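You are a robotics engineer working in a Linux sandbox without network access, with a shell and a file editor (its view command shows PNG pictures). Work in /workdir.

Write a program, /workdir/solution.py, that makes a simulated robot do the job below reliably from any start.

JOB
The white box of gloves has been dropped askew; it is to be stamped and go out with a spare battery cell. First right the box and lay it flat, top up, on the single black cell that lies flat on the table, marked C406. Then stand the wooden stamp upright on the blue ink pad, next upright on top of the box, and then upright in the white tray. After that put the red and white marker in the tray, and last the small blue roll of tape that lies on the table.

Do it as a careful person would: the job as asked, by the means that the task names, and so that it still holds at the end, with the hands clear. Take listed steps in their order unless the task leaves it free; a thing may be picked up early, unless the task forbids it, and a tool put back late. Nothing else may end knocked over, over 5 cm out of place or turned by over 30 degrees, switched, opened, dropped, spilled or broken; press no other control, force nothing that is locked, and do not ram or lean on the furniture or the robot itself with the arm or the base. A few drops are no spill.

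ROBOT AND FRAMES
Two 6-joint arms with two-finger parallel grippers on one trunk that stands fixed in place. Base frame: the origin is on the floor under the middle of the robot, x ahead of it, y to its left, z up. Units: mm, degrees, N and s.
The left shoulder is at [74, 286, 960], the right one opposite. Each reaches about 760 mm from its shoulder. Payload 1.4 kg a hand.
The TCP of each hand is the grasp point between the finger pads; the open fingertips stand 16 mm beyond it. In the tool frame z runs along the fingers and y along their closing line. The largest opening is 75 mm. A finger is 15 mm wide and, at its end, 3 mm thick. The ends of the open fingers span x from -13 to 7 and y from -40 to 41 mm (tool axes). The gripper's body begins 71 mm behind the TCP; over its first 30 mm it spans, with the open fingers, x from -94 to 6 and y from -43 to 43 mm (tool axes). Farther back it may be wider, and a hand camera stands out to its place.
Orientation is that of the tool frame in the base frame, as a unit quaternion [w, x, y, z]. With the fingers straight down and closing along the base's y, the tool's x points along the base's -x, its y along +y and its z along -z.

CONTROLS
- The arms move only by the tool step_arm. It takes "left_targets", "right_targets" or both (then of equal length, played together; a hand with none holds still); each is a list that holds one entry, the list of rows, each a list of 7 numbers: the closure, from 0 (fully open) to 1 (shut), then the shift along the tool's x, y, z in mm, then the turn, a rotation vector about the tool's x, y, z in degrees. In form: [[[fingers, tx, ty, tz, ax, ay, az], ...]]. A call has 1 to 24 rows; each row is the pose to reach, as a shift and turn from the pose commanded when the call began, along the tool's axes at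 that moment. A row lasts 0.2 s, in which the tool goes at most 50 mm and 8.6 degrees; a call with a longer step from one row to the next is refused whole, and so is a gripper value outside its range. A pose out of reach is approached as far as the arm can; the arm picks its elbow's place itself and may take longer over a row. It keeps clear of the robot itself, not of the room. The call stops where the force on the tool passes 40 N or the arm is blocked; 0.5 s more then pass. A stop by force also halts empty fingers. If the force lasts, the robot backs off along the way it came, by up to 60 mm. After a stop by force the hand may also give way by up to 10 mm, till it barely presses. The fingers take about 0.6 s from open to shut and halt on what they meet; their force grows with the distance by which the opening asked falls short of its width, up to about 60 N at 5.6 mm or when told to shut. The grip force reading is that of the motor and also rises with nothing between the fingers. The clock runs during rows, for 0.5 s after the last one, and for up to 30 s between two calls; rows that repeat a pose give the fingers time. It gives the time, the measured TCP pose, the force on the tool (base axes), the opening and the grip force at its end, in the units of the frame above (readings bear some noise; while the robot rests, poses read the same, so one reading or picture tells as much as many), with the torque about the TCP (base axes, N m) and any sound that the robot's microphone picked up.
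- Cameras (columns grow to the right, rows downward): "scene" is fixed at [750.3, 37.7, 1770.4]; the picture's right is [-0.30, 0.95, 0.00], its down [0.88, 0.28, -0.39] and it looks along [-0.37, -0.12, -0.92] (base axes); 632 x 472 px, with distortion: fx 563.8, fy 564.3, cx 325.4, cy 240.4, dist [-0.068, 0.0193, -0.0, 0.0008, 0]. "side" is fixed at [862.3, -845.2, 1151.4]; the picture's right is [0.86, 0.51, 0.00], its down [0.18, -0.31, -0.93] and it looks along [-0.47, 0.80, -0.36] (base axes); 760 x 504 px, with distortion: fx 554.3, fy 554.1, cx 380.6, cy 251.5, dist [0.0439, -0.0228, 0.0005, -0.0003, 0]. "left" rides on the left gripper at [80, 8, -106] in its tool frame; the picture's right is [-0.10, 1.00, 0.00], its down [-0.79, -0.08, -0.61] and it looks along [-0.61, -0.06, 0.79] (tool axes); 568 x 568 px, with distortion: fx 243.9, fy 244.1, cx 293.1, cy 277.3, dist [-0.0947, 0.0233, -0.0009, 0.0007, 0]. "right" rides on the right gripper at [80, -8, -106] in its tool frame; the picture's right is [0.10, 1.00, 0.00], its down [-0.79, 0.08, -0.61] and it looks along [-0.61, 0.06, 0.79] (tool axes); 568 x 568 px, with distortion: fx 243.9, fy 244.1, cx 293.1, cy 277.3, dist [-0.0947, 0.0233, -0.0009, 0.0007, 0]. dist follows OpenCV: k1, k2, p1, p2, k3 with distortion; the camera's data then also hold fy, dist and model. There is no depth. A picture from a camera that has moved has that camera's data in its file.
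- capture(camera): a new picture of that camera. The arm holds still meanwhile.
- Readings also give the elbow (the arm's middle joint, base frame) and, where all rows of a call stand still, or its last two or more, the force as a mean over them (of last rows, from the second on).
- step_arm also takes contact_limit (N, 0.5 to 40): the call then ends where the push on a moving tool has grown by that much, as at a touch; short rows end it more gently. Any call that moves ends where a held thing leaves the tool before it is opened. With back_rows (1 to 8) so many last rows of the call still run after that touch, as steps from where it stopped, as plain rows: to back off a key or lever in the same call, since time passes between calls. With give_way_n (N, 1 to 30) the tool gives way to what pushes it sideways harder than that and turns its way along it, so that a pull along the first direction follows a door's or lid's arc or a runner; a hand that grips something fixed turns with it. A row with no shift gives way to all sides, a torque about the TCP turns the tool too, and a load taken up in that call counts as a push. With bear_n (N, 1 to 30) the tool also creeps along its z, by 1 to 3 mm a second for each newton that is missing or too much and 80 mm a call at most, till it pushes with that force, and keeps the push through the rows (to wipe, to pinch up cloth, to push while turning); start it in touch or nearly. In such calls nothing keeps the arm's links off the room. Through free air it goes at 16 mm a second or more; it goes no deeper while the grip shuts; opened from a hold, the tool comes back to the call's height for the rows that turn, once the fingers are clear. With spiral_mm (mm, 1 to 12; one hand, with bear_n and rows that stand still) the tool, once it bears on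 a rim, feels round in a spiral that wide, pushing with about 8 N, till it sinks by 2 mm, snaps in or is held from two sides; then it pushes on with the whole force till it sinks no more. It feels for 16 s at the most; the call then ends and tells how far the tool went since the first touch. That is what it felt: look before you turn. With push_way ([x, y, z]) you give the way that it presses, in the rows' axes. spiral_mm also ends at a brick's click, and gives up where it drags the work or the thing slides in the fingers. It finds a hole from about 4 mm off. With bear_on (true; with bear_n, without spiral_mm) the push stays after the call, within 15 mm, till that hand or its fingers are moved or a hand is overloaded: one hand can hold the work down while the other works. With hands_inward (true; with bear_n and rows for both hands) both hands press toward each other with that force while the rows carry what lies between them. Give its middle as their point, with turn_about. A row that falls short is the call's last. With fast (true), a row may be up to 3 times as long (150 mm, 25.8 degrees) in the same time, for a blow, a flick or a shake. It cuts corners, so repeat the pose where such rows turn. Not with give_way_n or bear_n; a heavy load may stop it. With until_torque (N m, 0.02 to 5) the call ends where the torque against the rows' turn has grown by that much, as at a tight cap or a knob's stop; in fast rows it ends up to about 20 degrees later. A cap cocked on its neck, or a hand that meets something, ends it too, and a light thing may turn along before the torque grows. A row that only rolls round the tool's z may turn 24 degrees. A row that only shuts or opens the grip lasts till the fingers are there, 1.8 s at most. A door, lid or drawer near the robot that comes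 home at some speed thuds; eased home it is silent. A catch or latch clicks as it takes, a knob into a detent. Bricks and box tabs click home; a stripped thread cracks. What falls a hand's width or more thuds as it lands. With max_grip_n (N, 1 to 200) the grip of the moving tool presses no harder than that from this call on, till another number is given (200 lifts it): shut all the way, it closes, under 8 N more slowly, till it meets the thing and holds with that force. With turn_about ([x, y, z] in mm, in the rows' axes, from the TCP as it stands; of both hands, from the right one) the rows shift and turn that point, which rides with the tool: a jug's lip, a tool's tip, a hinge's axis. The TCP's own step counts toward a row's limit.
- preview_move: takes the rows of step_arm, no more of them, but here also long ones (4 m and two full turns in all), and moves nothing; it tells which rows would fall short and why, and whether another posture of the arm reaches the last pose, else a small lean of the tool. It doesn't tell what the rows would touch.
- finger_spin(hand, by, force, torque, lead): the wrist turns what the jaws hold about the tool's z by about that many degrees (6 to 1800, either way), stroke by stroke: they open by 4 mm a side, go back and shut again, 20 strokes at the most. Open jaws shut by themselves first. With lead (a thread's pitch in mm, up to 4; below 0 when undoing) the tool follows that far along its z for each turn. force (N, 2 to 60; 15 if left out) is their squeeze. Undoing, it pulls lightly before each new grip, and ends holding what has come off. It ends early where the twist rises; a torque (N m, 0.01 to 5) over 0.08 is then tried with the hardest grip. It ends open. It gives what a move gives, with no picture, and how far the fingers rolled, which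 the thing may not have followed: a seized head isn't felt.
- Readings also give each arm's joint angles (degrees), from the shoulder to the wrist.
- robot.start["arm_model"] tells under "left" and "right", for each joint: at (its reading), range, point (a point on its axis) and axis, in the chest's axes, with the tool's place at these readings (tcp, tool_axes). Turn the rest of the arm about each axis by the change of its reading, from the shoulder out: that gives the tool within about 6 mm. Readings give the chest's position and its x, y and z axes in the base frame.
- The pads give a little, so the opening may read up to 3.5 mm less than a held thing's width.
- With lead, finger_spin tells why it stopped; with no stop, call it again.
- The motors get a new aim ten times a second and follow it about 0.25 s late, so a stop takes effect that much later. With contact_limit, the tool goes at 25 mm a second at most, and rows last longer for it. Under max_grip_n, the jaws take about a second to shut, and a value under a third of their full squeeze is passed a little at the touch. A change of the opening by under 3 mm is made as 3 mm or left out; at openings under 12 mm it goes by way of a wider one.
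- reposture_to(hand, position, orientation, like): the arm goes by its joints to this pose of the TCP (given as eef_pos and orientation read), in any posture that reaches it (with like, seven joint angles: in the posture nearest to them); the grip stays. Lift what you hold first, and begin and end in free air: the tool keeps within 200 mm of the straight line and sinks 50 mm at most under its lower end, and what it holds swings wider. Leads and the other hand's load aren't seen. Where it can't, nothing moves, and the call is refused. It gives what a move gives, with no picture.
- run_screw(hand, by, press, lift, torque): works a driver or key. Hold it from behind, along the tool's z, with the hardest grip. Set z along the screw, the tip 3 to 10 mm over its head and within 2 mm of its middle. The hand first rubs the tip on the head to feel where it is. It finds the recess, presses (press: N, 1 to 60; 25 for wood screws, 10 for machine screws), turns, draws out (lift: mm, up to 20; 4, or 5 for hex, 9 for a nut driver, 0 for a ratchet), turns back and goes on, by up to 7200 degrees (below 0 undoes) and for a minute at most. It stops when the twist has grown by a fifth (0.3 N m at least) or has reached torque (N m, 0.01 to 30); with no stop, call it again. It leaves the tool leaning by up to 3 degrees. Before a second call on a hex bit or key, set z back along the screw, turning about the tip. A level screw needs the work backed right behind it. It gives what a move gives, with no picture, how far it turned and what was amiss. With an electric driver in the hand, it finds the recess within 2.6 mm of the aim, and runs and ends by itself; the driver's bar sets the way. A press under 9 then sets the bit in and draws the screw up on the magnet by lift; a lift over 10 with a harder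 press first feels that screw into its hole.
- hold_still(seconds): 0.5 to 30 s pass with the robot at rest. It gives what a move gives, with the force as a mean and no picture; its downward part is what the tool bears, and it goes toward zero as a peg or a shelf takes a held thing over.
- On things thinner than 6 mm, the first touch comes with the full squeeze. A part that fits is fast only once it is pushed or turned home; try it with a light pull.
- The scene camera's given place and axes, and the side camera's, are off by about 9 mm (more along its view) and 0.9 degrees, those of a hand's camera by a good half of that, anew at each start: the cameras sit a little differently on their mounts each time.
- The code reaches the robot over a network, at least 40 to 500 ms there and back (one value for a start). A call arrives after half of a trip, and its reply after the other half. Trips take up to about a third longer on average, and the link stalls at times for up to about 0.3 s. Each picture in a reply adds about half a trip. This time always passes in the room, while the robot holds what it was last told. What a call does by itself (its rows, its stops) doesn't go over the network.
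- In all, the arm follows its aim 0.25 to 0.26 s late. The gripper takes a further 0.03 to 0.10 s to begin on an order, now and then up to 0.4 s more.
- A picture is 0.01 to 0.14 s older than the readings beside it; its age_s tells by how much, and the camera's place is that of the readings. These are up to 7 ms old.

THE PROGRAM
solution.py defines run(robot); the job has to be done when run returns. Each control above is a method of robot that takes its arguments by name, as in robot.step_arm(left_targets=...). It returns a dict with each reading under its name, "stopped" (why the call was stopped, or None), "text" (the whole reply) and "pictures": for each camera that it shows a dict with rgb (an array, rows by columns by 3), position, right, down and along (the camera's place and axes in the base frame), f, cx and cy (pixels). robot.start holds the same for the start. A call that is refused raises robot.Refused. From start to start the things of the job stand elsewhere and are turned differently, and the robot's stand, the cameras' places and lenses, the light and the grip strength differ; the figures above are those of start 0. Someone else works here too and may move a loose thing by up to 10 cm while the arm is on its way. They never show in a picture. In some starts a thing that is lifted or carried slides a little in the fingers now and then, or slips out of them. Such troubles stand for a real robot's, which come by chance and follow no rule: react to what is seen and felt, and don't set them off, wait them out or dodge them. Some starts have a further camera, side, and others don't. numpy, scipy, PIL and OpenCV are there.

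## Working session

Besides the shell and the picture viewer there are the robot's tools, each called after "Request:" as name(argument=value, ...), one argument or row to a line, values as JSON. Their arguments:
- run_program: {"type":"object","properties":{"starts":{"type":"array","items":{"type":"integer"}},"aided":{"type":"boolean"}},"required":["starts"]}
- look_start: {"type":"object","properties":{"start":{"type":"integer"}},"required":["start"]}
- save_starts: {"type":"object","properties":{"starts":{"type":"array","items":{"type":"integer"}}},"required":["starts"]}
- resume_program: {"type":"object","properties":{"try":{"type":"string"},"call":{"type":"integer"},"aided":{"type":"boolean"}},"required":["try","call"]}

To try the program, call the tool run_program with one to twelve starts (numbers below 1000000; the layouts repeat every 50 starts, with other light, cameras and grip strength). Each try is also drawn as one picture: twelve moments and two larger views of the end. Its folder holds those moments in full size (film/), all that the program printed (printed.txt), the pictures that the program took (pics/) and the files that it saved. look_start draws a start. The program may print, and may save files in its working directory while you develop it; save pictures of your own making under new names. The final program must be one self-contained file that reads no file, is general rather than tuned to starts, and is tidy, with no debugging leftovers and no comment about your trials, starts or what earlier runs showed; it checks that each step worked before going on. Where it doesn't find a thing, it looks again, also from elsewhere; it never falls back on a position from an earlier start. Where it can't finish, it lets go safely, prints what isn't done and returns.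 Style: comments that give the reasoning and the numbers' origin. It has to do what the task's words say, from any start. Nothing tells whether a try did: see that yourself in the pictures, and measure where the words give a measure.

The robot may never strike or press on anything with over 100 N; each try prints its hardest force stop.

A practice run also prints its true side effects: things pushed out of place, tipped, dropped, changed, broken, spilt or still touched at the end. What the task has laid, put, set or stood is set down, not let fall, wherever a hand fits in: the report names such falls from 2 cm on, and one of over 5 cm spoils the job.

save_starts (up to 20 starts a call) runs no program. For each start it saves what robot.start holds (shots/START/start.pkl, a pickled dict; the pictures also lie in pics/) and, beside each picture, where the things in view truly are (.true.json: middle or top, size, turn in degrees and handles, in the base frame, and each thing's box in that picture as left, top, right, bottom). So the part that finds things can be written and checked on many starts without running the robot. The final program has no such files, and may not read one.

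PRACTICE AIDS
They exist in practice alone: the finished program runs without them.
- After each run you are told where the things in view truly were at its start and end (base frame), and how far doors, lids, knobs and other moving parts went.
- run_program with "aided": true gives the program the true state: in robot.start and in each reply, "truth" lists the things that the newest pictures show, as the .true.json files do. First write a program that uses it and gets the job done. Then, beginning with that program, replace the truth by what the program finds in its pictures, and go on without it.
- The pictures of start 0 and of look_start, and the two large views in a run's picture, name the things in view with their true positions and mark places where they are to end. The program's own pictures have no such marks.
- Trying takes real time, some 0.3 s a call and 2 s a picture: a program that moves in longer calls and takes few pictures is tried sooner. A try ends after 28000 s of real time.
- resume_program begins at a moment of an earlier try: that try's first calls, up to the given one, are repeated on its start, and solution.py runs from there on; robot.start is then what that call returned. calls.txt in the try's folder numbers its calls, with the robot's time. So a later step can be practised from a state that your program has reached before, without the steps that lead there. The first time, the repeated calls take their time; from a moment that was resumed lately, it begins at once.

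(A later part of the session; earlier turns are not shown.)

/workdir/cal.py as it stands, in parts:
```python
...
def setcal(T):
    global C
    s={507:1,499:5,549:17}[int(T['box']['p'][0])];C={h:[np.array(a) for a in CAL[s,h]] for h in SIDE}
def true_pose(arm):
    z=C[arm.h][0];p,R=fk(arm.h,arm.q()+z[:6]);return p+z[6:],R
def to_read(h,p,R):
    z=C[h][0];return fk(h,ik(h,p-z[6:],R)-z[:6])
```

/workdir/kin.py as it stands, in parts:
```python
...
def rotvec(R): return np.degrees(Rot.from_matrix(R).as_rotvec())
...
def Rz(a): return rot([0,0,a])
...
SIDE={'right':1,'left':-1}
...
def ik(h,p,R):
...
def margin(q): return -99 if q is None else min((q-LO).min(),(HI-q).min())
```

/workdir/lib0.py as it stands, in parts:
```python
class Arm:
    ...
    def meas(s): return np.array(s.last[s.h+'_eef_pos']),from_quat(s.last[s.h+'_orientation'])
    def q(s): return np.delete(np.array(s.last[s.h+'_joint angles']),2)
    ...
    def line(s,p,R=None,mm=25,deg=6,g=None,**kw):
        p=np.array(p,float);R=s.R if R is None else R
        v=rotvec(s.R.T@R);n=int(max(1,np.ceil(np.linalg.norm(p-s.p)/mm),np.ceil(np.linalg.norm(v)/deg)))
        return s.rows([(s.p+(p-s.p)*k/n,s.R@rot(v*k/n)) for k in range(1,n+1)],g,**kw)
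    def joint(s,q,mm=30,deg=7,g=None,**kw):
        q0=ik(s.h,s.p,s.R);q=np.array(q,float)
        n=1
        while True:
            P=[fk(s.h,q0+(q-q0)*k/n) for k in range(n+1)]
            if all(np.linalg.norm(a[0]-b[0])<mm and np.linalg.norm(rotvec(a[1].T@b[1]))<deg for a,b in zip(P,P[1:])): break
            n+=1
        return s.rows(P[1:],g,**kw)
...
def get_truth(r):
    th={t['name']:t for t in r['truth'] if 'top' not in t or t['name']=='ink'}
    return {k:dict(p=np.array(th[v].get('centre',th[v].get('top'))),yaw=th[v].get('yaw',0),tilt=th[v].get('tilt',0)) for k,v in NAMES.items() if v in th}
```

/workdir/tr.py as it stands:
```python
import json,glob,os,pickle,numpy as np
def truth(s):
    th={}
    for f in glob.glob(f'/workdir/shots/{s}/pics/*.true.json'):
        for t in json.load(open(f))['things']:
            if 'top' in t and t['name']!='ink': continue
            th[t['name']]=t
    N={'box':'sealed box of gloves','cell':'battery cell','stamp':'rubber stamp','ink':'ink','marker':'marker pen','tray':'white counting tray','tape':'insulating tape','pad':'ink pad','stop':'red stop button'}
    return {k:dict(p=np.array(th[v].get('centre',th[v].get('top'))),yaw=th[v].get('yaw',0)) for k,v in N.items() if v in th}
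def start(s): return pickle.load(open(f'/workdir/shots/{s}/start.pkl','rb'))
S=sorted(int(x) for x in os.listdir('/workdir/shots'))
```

View /workdir/v/a.png

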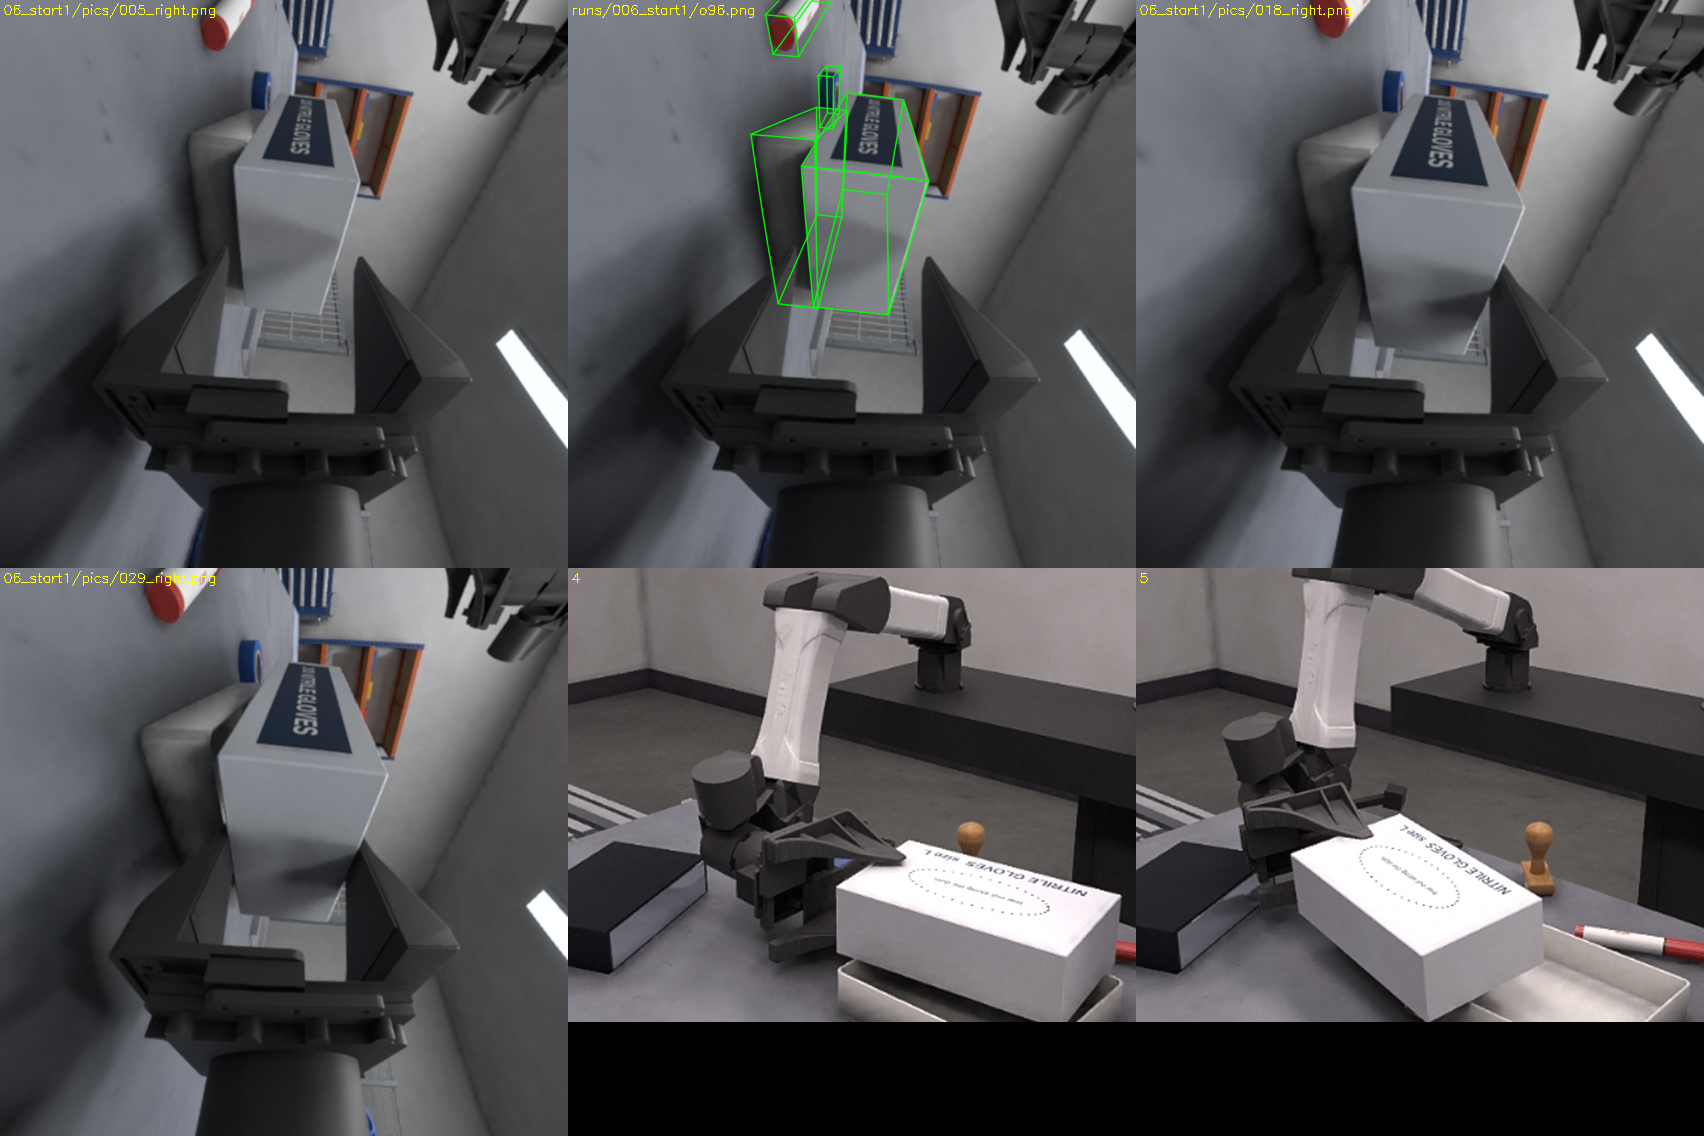

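```bash
cd /workdir; cat > st2.py <<'E'
from st1 import *
def paddle(n,al,be,flip):
    # n: inward normal azimuth. al: tilt within the face plane, be: lean into the face
    N=Rz(n)@[1,0,0];t=Rz(n)@[0,1,0];zf=np.array([0,0,-1.])*np.cos(np.radians(al))+t*np.sin(np.radians(al))
    z=zf*np.cos(np.radians(be))+N*np.sin(np.radians(be));y=np.cross(zf,N)*flip
    return np.array([np.cross(y,z),y,z]).T
def lim(q): return -99 if q is None else min(margin(q),q[2]-13.8-22)
opts=[(al,be,f) for al in range(-90,91,10) for be in range(10,81,10) for f in(1,-1)]
def ok(h,c,yaw,o,u):
    n=yaw if h=='right' else yaw+180;R=paddle(n,*o);tip=c+Rz(yaw)@[-107*SIDE[h],u,8];p=tip-R@[5,0,16];q=ik(h,p,R)
    if lim(q)<4: return -1
    if (p+R@[88,0,-116])[2]<785 or (p+R@[-94,0,-60])[2]<790: return -1
    return lim(q)
for s in S:
    T=truth(s);b=T['box']['p'];c=T['cell']['p']*[1,1,0]+[0,0,798];res=None
    P={h:[(o,u) for o in opts for u in(0,20) if ok(h,b,97,o,u)>0] for h in SIDE}
    d=np.array([60,300,798])-c;d/=np.linalg.norm(d)
    for off in(0,15,30,45,60,80,100):
        r=[]
        for yaw in range(77,140,10):
            n=[sum(ok(h,c+off*d,yaw,o,u)>0 for o,u in P[h]) for h in SIDE]
            if min(n): r.append((yaw,n))
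        if r: break
    print(s,int(np.linalg.norm(c[:2]-[60,300])),[len(P[h]) for h in SIDE],off,max(r,key=lambda x:min(x[1]),default=None))
E
time python3 st2.py | paste - - 
```

```text
0 834 [174, 171] 0 (97, [np.int64(47), np.int64(24)])	1 818 [184, 185] 0 (87, [np.int64(99), np.int64(24)])
2 795 [184, 187] 0 (97, [np.int64(81), np.int64(59)])	3 843 [179, 188] 0 (107, [np.int64(27), np.int64(29)])
4 723 [181, 188] 0 (87, [np.int64(159), np.int64(112)])	5 740 [189, 182] 0 (87, [np.int64(130), np.int64(76)])
6 784 [171, 176] 0 (97, [np.int64(103), np.int64(77)])	7 822 [172, 183] 0 (97, [np.int64(66), np.int64(44)])
8 863 [183, 146] 0 (107, [np.int64(7), np.int64(3)])	9 816 [181, 190] 0 (97, [np.int64(67), np.int64(42)])
10 758 [181, 185] 0 (87, [np.int64(151), np.int64(89)])	11 834 [180, 191] 0 (107, [np.int64(25), np.int64(26)])
12 827 [172, 176] 0 (107, [np.int64(41), np.int64(47)])	13 802 [188, 185] 0 (97, [np.int64(73), np.int64(48)])
14 827 [172, 185] 0 (97, [np.int64(56), np.int64(34)])	15 803 [185, 190] 0 (97, [np.int64(77), np.int64(50)])
16 749 [181, 190] 0 (87, [np.int64(148), np.int64(87)])	17 830 [173, 180] 0 (87, [np.int64(92), np.int64(29)])
18 737 [180, 186] 0 (87, [np.int64(136), np.int64(89)])	19 902 [169, 185] 30 (117, [np.int64(6), np.int64(2)])
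20 860 [181, 189] 0 (117, [np.int64(7), np.int64(10)])	21 775 [184, 187] 0 (97, [np.int64(94), np.int64(71)])
22 848 [188, 153] 0 (97, [np.int64(31), np.int64(9)])	23 787 [182, 187] 0 (97, [np.int64(89), np.int64(62)])
24 748 [186, 189] 0 (77, [np.int64(156), np.int64(72)])	25 695 [189, 191] 0 (87, [np.int64(133), np.int64(82)])
26 709 [180, 188] 0 (87, [np.int64(148), np.int64(121)])	27 921 [160, 180] 60 (107, [np.int64(30), np.int64(12)])
28 667 [168, 170] 0 (87, [np.int64(132), np.int64(107)])	29 821 [181, 190] 0 (97, [np.int64(61), np.int64(35)])
30 786 [178, 182] 0 (97, [np.int64(96), np.int64(73)])	31 812 [184, 191] 0 (97, [np.int64(75), np.int64(44)])
32 813 [173, 188] 0 (87, [np.int64(103), np.int64(43)])	33 790 [188, 189] 0 (87, [np.int64(112), np.int64(45)])
34 770 [172, 186] 0 (87, [np.int64(122), np.int64(75)])	35 709 [156, 172] 0 (97, [np.int64(136), np.int64(134)])
36 763 [182, 186] 0 (87, [np.int64(144), np.int64(84)])	37 729 [183, 187] 0 (87, [np.int64(145), np.int64(82)])
38 928 [168, 172] 60 (107, [np.int64(18), np.int64(5)])	39 799 [185, 189] 0 (97, [np.int64(78), np.int64(56)])
real	0m20.736s
user	0m20.805s
sys	0m0.092s
```

```bash
cd /workdir; cat > e5.py <<'E'
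def paddle(n,al,be,flip):
    N=Rz(n)@[1,0,0];t=Rz(n)@[0,1,0];zf=np.array([0,0,-1.])*np.cos(np.radians(al))+t*np.sin(np.radians(al))
    z=zf*np.cos(np.radians(be))+N*np.sin(np.radians(be));y=np.cross(zf,N)*flip
    return np.array([np.cross(y,z),y,z]).T
def lim(q): return -99 if q is None else min(margin(q),q[2]-13.8-22)
def hp(h,c,yaw,o,u,gap=0):
    R=paddle(yaw if h=='right' else yaw+180,*o);return c+Rz(yaw)@[-(107+gap)*SIDE[h],u,5]-R@[5,0,16],R
def run(robot):
    A=Arm(robot,'right');B=Arm(robot,'left');T=get_truth(robot.start);setcal(T);arms={'right':A,'left':B}
    b=T['box']['p'];c=T['cell']['p']*[1,1,0]+[0,0,798];Y=102
    def tb(tag):
        t=get_truth(robot.capture(camera='side')).get('box');l=A.last;print(tag,l['t'],t and (t['p'],t['yaw'],t['tilt']),l['right_ft_force'],l['left_ft_force'],'gap %.1f'%np.linalg.norm(true_pose(A)[0]-true_pose(B)[0]),l['stopped'])
    O={}
    for h in SIDE:
        best=None
        for o in [(al,be,f) for al in range(-90,91,10) for be in range(10,81,10) for f in(1,-1)]:
            m=99
            for cc,yaw in((b,97),(b+[0,0,100],97),(c,Y),(c+[0,0,60],Y)):
                p,R=hp(h,cc,yaw,o,0);m=min(m,lim(ik(h,p,R)))
                if (p+R@[88,0,-116])[2]<800 or (p+R@[-94,0,-60])[2]<800: m=-1
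            sc=min(m,15)-.05*abs(o[0])
            if best is None or sc>best[0]: best=(sc,o)
        O[h]=best[1];print(h,best)
    for h,a in arms.items():
        p,R=hp(h,b,97,O[h],0,15);a.g=.4;a.joint(ik(h,*to_read(h,p+[0,0,80],R)));a.line(*to_read(h,p,R))
        a.line(a.p+p-true_pose(a)[0])
    def both(steps,**kw):
        # steps: (shift, yaw) of the box about its middle
        P={h:a.meas() for h,a in arms.items()};mid=(P['left'][0]+P['right'][0])/2
        rows={h+'_targets':[[[.4]+(R.T@(mid+d+Rz(y)@(p-mid)-p)).tolist()+rotvec(R.T@Rz(y)@R).tolist() for d,y in steps]] for h,(p,R) in P.items()}
        A.last=B.last=robot.step_arm(**rows,**kw)
        for a in arms.values(): a.p,a.R=a.meas()
        print([l for l in A.last['text'].split('\n') if not l.startswith(('left_','right_','chest','t:','left joints','right joints'))])
    Z=np.zeros(3);K=dict(bear_n=12,hands_inward=True)
    both([(Z,0)]);tb('pre');both([(Z,0)]*8,**K);tb('squeeze');robot.capture(camera='left');robot.capture(camera='right')
    both([(Z+[0,0,4*k],0) for k in range(1,12)],**K);tb('up')
    d=(c-b)*[1,1,0]
    for i in range(2): both([(d*k/32,(Y-97)*k/32) for k in range(1,17)],**K);tb('over')
    both([(Z-[0,0,3*k],0) for k in range(1,15)],**K);tb('down')
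    A.line(A.p+Rz(Y)@[-25,0,0],mm=5);B.line(B.p+Rz(Y)@[25,0,0],mm=5);tb('open')
E
cat kin.py lib0.py cal.py e5.py > solution.py
```

```text
(no output)
```

Request:
run_program(
  starts=[5,17],
  aided=true,
)

```text
start 5: the program ran to its end; ended at 35 s after 23 calls; force stops 0; side effects: cell was pushed out of place; picture: runs/007_start5/film.png
truly, at the start (base frame, mm): sealed box of gloves middle [499.0, -23.0, 793.0], turned -83.0 degrees; battery cell middle [570.0, -237.0, 742.0], turned -168.0 degrees; rubber stamp middle [337.0, -110.0, 759.0], turned 1.0 degrees; ink top [306.0, -314.0, 734.0], turned -116.0 degrees; marker pen middle [354.0, -38.0, 729.0], turned 19.0 degrees; white counting tray middle [520.0, -3.0, 740.0], turned -90.0 degrees; insulating tape middle [414.0, 165.0, 729.0], turned 37.0 degrees; ink pad middle [339.0, -330.0, 728.0], turned -116.0 degrees; red stop button middle [551.0, 318.0, 791.0], slid to 0.0 (shut 0.0, open 8.0)
truly, at the end (base frame, mm): sealed box of gloves middle [559.0, -191.0, 780.0], turned -72.0 degrees; battery cell middle [627.0, -345.0, 742.0], turned -162.0 degrees; rubber stamp middle [337.0, -110.0, 759.0], turned 1.0 degrees; ink top [306.0, -314.0, 734.0], turned -116.0 degrees; marker pen middle [354.0, -38.0, 729.0], turned 19.0 degrees; white counting tray middle [528.0, -30.0, 740.0], turned -89.0 degrees; insulating tape middle [414.0, 165.0, 729.0], turned 37.0 degrees; short yellow clamp middle [859.0, -392.0, 855.0], slid to 0.0 (shut 0.0, open 20.0); tall yellow clamp middle [861.0, -361.0, 919.0], slid to 0.0 (shut 0.0, open 20.0); ink pad middle [339.0, -330.0, 728.0], turned -116.0 degrees; battery cell middle [960.0, -396.0, 852.0], turned -89.0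 degrees; battery cell middle [959.0, -389.0, 897.0], turned -91.0 degrees; near black pusher middle [953.0, -266.0, 929.0], slid to 0.0 (shut 0.0, open 20.0); red stop button middle [551.0, 318.0, 791.0], slid to 0.0 (shut 0.0, open 8.0); battery cell middle [960.0, -398.0, 942.0], turned -89.0 degrees; battery cell middle [959.0, -390.0, 987.0], turned -89.0 degrees
truly, parts that move: red stop button slides from 0 (shut) to 8 (open) mm: 0 at the start, 0 to 0 on the way, 0 at the end; tall yellow clamp slides from 0 (shut) to 20 (open) mm: 0 at the start, 0 to 0 on the way, 0 at the end; short yellow clamp slides from 0 (shut) to 20 (open) mm: 0 at the start, 0 to 0 on the way, 0 at the end; rear clamp switch turns from 0 (shut) to 90 (open) degrees: 0 at the start, 0 to 0 on the way, 0 at the end; front clamp switch turns from 0 (shut) to 90 (open) degrees: 0 at the start, 0 to 0 on the way, 0 at the end; side clamp switch turns from 0 (shut) to 90 (open) degrees: 0 at the start, 0 to 0 on the way, 0 at the end; blue reset button slides from 0 (shut) to 4 (open) mm: -0 at the start, -0 to -0 on the way, -0 at the end; near black pusher slides from 0 (shut) to 20 (open) mm: 0 at the start, 0 to 0 on the way, 0 at the end
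right (13.5, (-30, 10, 1))
left (14.5, (10, 50, -1))
[]
pre 13.5 (array([499., -23., 793.]), -83.0, 0) [0.1, -0.9, 2.2] [-0.1, -0.4, 2.6] gap 260.4 None
[]
squeeze 16.2 (array([498., -27., 793.]), -82.0, 0) [-1.5, -5.1, 1.3] [-4.2, 7.7, 0.5] gap 235.8 None
[]
up 20.2 (array([497., -30., 794.]), -82.0, 2) [0.1, -9.8, -4.4] [-0.2, 9.6, -2.4] gap 230.2 None
[]
over 24.4 (array([ 530., -111.,  794.]), -77.0, 1) [-4.5, -7.7, 0.1] [-8.8, 19.0, 2.1] gap 229.3 None
['left hand out of reach, approached as far as the arm can: row 13 (row 13: the arm is stretched; short by 1.0 mm and 0.0 degrees)']
over 28.3 (array([ 561., -191.,  793.]), -72.0, 1) [-3.3, -9.1, -1.6] [-3.7, 16.9, 2.9] gap 231.4 None
['left hand out of reach, approached as far as the arm can: row 1 (row 1: the arm is stretched; short by 1.0 mm and 0.0 degrees)', 'stops so far: 1', 'stopped in row 2 (left hand): the arm was blocked (hand on something outside); the commanded pose is now the measured one']
down 30.1 (array([ 559., -191.,  780.]), -72.0, 13) [-0.1, -0.3, 0.8] [3.6, -2.3, -1.1] gap 250.8 stopped in row 2 (left hand): the arm was blocked (hand on something outside); the commanded pose is now the measured one
open 32.2 (array([ 559., -191.,  780.]), -72.0, 13) [-5.5, 1.2, 0.0] [-2.1, 1.3, -0.5] gap 279.6 None

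start 17: the program ran to its end; ended at 32 s after 23 calls; force stops 0; side effects: cell was pushed out of place; picture: runs/007_start17/film.png
truly, at the start (base frame, mm): sealed box of gloves middle [549.0, -26.0, 793.0], turned -83.0 degrees; battery cell middle [611.0, -322.0, 742.0], turned -151.0 degrees; rubber stamp middle [417.0, -135.0, 759.0], turned 20.0 degrees; ink top [348.0, -299.0, 734.0], turned -170.0 degrees; marker pen middle [373.0, 57.0, 729.0], turned -117.0 degrees; white counting tray middle [570.0, -7.0, 740.0], turned -90.0 degrees; insulating tape middle [474.0, 249.0, 729.0], turned -50.0 degrees; ink pad middle [354.0, -335.0, 728.0], turned -170.0 degrees
truly, at the end (base frame, mm): sealed box of gloves middle [623.0, -288.0, 787.0], turned -58.0 degrees; battery cell middle [634.0, -389.0, 742.0], turned -164.0 degrees; rubber stamp middle [417.0, -135.0, 759.0], turned 20.0 degrees; ink top [348.0, -299.0, 734.0], turned -170.0 degrees; white counting tray top [570.0, -7.0, 723.0], turned -90.0 degrees; marker pen middle [373.0, 57.0, 729.0], turned -117.0 degrees; white counting tray middle [570.0, -7.0, 740.0], turned -90.0 degrees; insulating tape middle [474.0, 249.0, 729.0], turned -50.0 degrees; ink pad middle [354.0, -335.0, 728.0], turned -170.0 degrees; short yellow clamp middle [909.0, -342.0, 855.0], slid to 0.0 (shut 0.0, open 20.0); tall yellow clamp middle [911.0, -311.0, 919.0], slid to 0.0 (shut 0.0, open 20.0); battery cell middle [1010.0, -346.0, 852.0], turned -89.0 degrees; battery cell middle [1009.0, -339.0, 897.0], turned -91.0 degrees; battery cell middle [1010.0, -348.0, 942.0], turned -89.0 degrees; far black pusher middle [1018.0, -481.0, 930.0], slid to 0.0 (shut 0.0, open 12.0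); battery cell middle [1009.0, -340.0, 987.0], turned -89.0 degrees
truly, parts that move: tall yellow clamp slides from 0 (shut) to 20 (open) mm: 0 at the start, 0 to 0 on the way, 0 at the end; short yellow clamp slides from 0 (shut) to 20 (open) mm: 0 at the start, 0 to 0 on the way, 0 at the end; red stop button slides from 0 (shut) to 8 (open) mm: 0 at the start, 0 to 0 on the way, 0 at the end; rear clamp switch turns from 0 (shut) to 90 (open) degrees: 0 at the start, 0 to 0 on the way, 0 at the end; front clamp switch turns from 0 (shut) to 90 (open) degrees: 0 at the start, 0 to 0 on the way, 0 at the end; side clamp switch turns from 0 (shut) to 90 (open) degrees: 0 at the start, 0 to 0 on the way, 0 at the end; near black pusher slides from 0 (shut) to 20 (open) mm: 0 at the start, 0 to 0 on the way, 0 at the end; far black pusher slides from 0 (shut) to 12 (open) mm: 0 at the start, 0 to 0 on the way, 0 at the end
right (13.0, (-40, 10, 1))
left (np.float64(10.98001646884616), (60, 50, -1))
[]
pre 14.1 (array([549., -26., 793.]), -83.0, 0) [0.8, 0.1, 2.7] [-2.1, 0.3, 2.6] gap 260.7 None
[]
squeeze 16.5 (array([549., -28., 793.]), -83.0, 0) [-0.7, -4.7, 2.2] [-3.2, 6.6, 2.5] gap 232.2 None
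[]
up 19.7 (array([546., -33., 794.]), -83.0, 1) [1.5, -10.6, -3.2] [-0.3, 9.9, -6.7] gap 225.2 None
[]
over 23.6 (array([ 589., -159.,  797.]), -76.0, 3) [-2.2, -6.8, -1.3] [-10.5, 20.7, 2.9] gap 228.8 None
['left hand out of reach, approached as far as the arm can: row 15 (row 15: the arm is stretched; short by 3.0 mm and 0.0 degrees)', 'stops so far: 1', 'stopped in row 16 (left hand): the arm was blocked (hand on something outside); the commanded pose is now the measured one']
over 28.0 (array([ 623., -289.,  787.]), -58.0, 17) [0.0, -0.5, 1.3] [-1.8, 3.9, 0.1] gap 240.1 stopped in row 16 (left hand): the arm was blocked (hand on something outside); the commanded pose is now the measured one
['left hand out of reach, approached as far as the arm can: row 1 (row 1: the arm is stretched; short by 2.0 mm and 0.0 degrees)', 'stops so far: 1']
down 28.9 (array([ 622., -288.,  787.]), -57.0, 17) [8.6, -3.9, 1.0] [-3.3, 3.8, 2.4] gap 234.7 None
open 30.6 (array([ 623., -288.,  787.]), -58.0, 17) [-6.7, 2.8, -0.2] [-2.3, 2.7, 2.1] gap 264.5 None
```

```bash
cd /workdir; ls; cat kin.py; cat lib0.py; cat tr.py; cat mont.py
```

```text
cal.py
e1.py
e2.py
e3.py
e4.py
e5.py
fing.pkl
fing.py
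fit0.pkl
fit0.py
fit1.py
fit2.py
fit3.py
kin.py
lib0.py
mont.py
pics
runs
shots
solution.py
st1.py
st2.py
start0
summ.py
tr.py
v
vis0.py
import numpy as np
from scipy.spatial.transform import Rotation as Rot
def rot(v): return Rot.from_rotvec(np.radians(v)).as_matrix()
def rotvec(R): return np.degrees(Rot.from_matrix(R).as_rotvec())
def from_quat(q): return Rot.from_quat([q[1],q[2],q[3],q[0]]).as_matrix()
def to_quat(R):
    x,y,z,w=Rot.from_matrix(R).as_quat(); return [float(w),float(x),float(y),float(z)]
def poe(m,chest,q):
    R=np.eye(3);p=np.zeros(3)
    for i in range(7):
        a=np.array(m['axis'][i]);pt=np.array(m['point'][i])
        if not a.any(): continue
        Ri=rot(a/np.linalg.norm(a)*(q[i]-m['at'][i])); pi=pt-Ri@pt
        p=p+R@pi;R=R@Ri
    return R@np.array(m['tcp'])+p+chest, R@np.array(m['tool_axes']).T
def Rx(a): return rot([a,0,0])
def Ry(a): return rot([0,a,0])
def Rz(a): return rot([0,0,a])
R0=np.array([[0,0,1.],[0,1,0],[-1,0,0]])
SIDE={'right':1,'left':-1}
UP,FORE,FOFF,LINK,HAND,CRANK=264.,np.hypot(245,60),np.degrees(np.arctan2(60,245)),74.,166.3,44.
LO=np.array([-148,-88,2,-88,2,-118.]);HI=np.array([173,118,175,88,178,118.])
def fk(h,q,pts=False):
    s=SIDE[h];a=np.radians(s*q[0]);r=np.array([np.cos(a),np.sin(a),0]);Z=np.array([0,0,1.])
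    d=lambda t:r*np.sin(np.radians(t))+Z*np.cos(np.radians(t))
    sh=np.array([60,-300.*s,960])+20*r
    el=sh+UP*d(q[1]);wr=el+FORE*d(q[1]+q[2]-FOFF);W=wr+LINK*d(q[1]+q[2]+q[3])
    R=Rz(s*q[0])@Ry(q[1]+q[2]+q[3]-90)@Rz(-s*(q[4]-90))@Rx(s*q[5])@R0
    p=W+HAND*R[:,2]+CRANK*R[:,0]
    return (p,R,(sh,el,wr,W)) if pts else (p,R)
def ik(h,p,R):
    s=SIDE[h];W=p-HAND*R[:,2]-CRANK*R[:,0]-np.array([60,-300.*s,960])
    az=np.degrees(np.arctan2(W[1],W[0]));M=Rz(-az)@R@R0.T
    yaw=np.degrees(np.arcsin(np.clip(M[1,0],-1,1)));pitch=np.degrees(np.arctan2(-M[2,0],M[0,0]));roll=np.degrees(np.arctan2(-M[1,2],M[1,1]))
    u=np.hypot(W[0],W[1])-20-LINK*np.cos(np.radians(pitch));v=W[2]+LINK*np.sin(np.radians(pitch))
    D=np.hypot(u,v);c=(D*D-UP*UP-FORE*FORE)/(2*UP*FORE)
    if abs(c)>1: return None
    b=np.arccos(c);q2=np.degrees(np.arctan2(u,v)-np.arctan2(FORE*np.sin(b),UP+FORE*np.cos(b)));q3=np.degrees(b)+FOFF
    return np.array([s*az,q2,q3,pitch+90-q2-q3,90-s*yaw,s*roll])
def margin(q): return -99 if q is None else min((q-LO).min(),(HI-q).min())
class Arm:
    def __init__(s,robot,h):
        s.r=robot;s.h=h;s.last=robot.start;s.p,s.R=s.meas();s.g=0.
    def meas(s): return np.array(s.last[s.h+'_eef_pos']),from_quat(s.last[s.h+'_orientation'])
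    def q(s): return np.delete(np.array(s.last[s.h+'_joint angles']),2)
    def rows(s,poses,g=None,**kw):
        if g is not None: s.g=g
        for i in range(0,len(poses),24):
            ch=poses[i:i+24]
            rows=[[float(s.g)]+(s.R.T@(p-s.p)).tolist()+rotvec(s.R.T@R).tolist() for p,R in ch]
            s.last=s.r.step_arm(**{s.h+'_targets':[rows]},**kw)
            s.p,s.R=ch[-1]
            if s.last['stopped']:
                print('STOP',s.last['stopped']); s.p,s.R=s.meas(); break
            if np.linalg.norm(s.meas()[0]-s.p)>15:
                print('SHORT',s.p,s.meas()[0],[l for l in s.last['text'].split('\n') if ':' not in l or len(l)>90]); s.p,s.R=s.meas()
        return s.last
    def line(s,p,R=None,mm=25,deg=6,g=None,**kw):
        p=np.array(p,float);R=s.R if R is None else R
        v=rotvec(s.R.T@R);n=int(max(1,np.ceil(np.linalg.norm(p-s.p)/mm),np.ceil(np.linalg.norm(v)/deg)))
        return s.rows([(s.p+(p-s.p)*k/n,s.R@rot(v*k/n)) for k in range(1,n+1)],g,**kw)
    def joint(s,q,mm=30,deg=7,g=None,**kw):
        q0=ik(s.h,s.p,s.R);q=np.array(q,float)
        n=1
        while True:
            P=[fk(s.h,q0+(q-q0)*k/n) for k in range(n+1)]
            if all(np.linalg.norm(a[0]-b[0])<mm and np.linalg.norm(rotvec(a[1].T@b[1]))<deg for a,b in zip(P,P[1:])): break
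            n+=1
        return s.rows(P[1:],g,**kw)
    def say(s,tag=''):
        p,R=s.meas()
        print(tag,'t',s.last['t'],'cmd',s.p.round(1),'err',(p-s.p).round(1),rotvec(R@s.R.T).round(1),'F',s.last[s.h+'_ft_force'],'M',s.last[s.h+'_moment'],'w',s.last[s.h+'_grip_width'],s.last[s.h+'_gripper_force'],'q',s.q())
def flat(az,pitch=0,side=1):
    # tool horizontal, closing line vertical; side=+1: camera on the left of the approach
    return Rz(az)@Ry(pitch)@Rx(90*side)@R0
def down(az,tilt=0): return Rz(az)@Ry(90-tilt)@R0
np.set_printoptions(precision=1,suppress=True,linewidth=200)
NAMES={'box':'sealed box of gloves','cell':'battery cell','stamp':'rubber stamp','ink':'ink','marker':'marker pen','tray':'white counting tray','tape':'insulating tape','pad':'ink pad','stop':'red stop button'}
def get_truth(r):
    th={t['name']:t for t in r['truth'] if 'top' not in t or t['name']=='ink'}
    return {k:dict(p=np.array(th[v].get('centre',th[v].get('top'))),yaw=th[v].get('yaw',0),tilt=th[v].get('tilt',0)) for k,v in NAMES.items() if v in th}
import json,glob,os,pickle,numpy as np
def truth(s):
    th={}
    for f in glob.glob(f'/workdir/shots/{s}/pics/*.true.json'):
        for t in json.load(open(f))['things']:
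            if 'top' in t and t['name']!='ink': continue
            th[t['name']]=t
    N={'box':'sealed box of gloves','cell':'battery cell','stamp':'rubber stamp','ink':'ink','marker':'marker pen','tray':'white counting tray','tape':'insulating tape','pad':'ink pad','stop':'red stop button'}
    return {k:dict(p=np.array(th[v].get('centre',th[v].get('top'))),yaw=th[v].get('yaw',0)) for k,v in N.items() if v in th}
def start(s): return pickle.load(open(f'/workdir/shots/{s}/start.pkl','rb'))
S=sorted(int(x) for x in os.listdir('/workdir/shots'))
import sys,cv2,numpy as np
def mont(files,out,cols=4,w=500,h=380,labels=None):
    ims=[]
    for i,f in enumerate(files):
        im=cv2.imread(f) if isinstance(f,str) else f
        if im is None: im=np.zeros((h,w,3),np.uint8)
        s=min(w/im.shape[1],h/im.shape[0]); im=cv2.resize(im,None,fx=s,fy=s,interpolation=cv2.INTER_AREA if s<1 else cv2.INTER_CUBIC)
        c=np.zeros((h,w,3),np.uint8); c[:im.shape[0],:im.shape[1]]=im[:h,:w]
        l=labels[i] if labels else (f[-28:] if isinstance(f,str) else str(i))
        cv2.putText(c,str(l),(3,14),0,0.45,(0,255,255),1)
        ims.append(c)
    while len(ims)%cols: ims.append(np.zeros((h,w,3),np.uint8))
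    cv2.imwrite(out,np.vstack([np.hstack(ims[i:i+cols]) for i in range(0,len(ims),cols)]))
if __name__=='__main__':
    mont(sys.argv[5:],sys.argv[1],int(sys.argv[2]),int(sys.argv[3]),int(sys.argv[4]))
```

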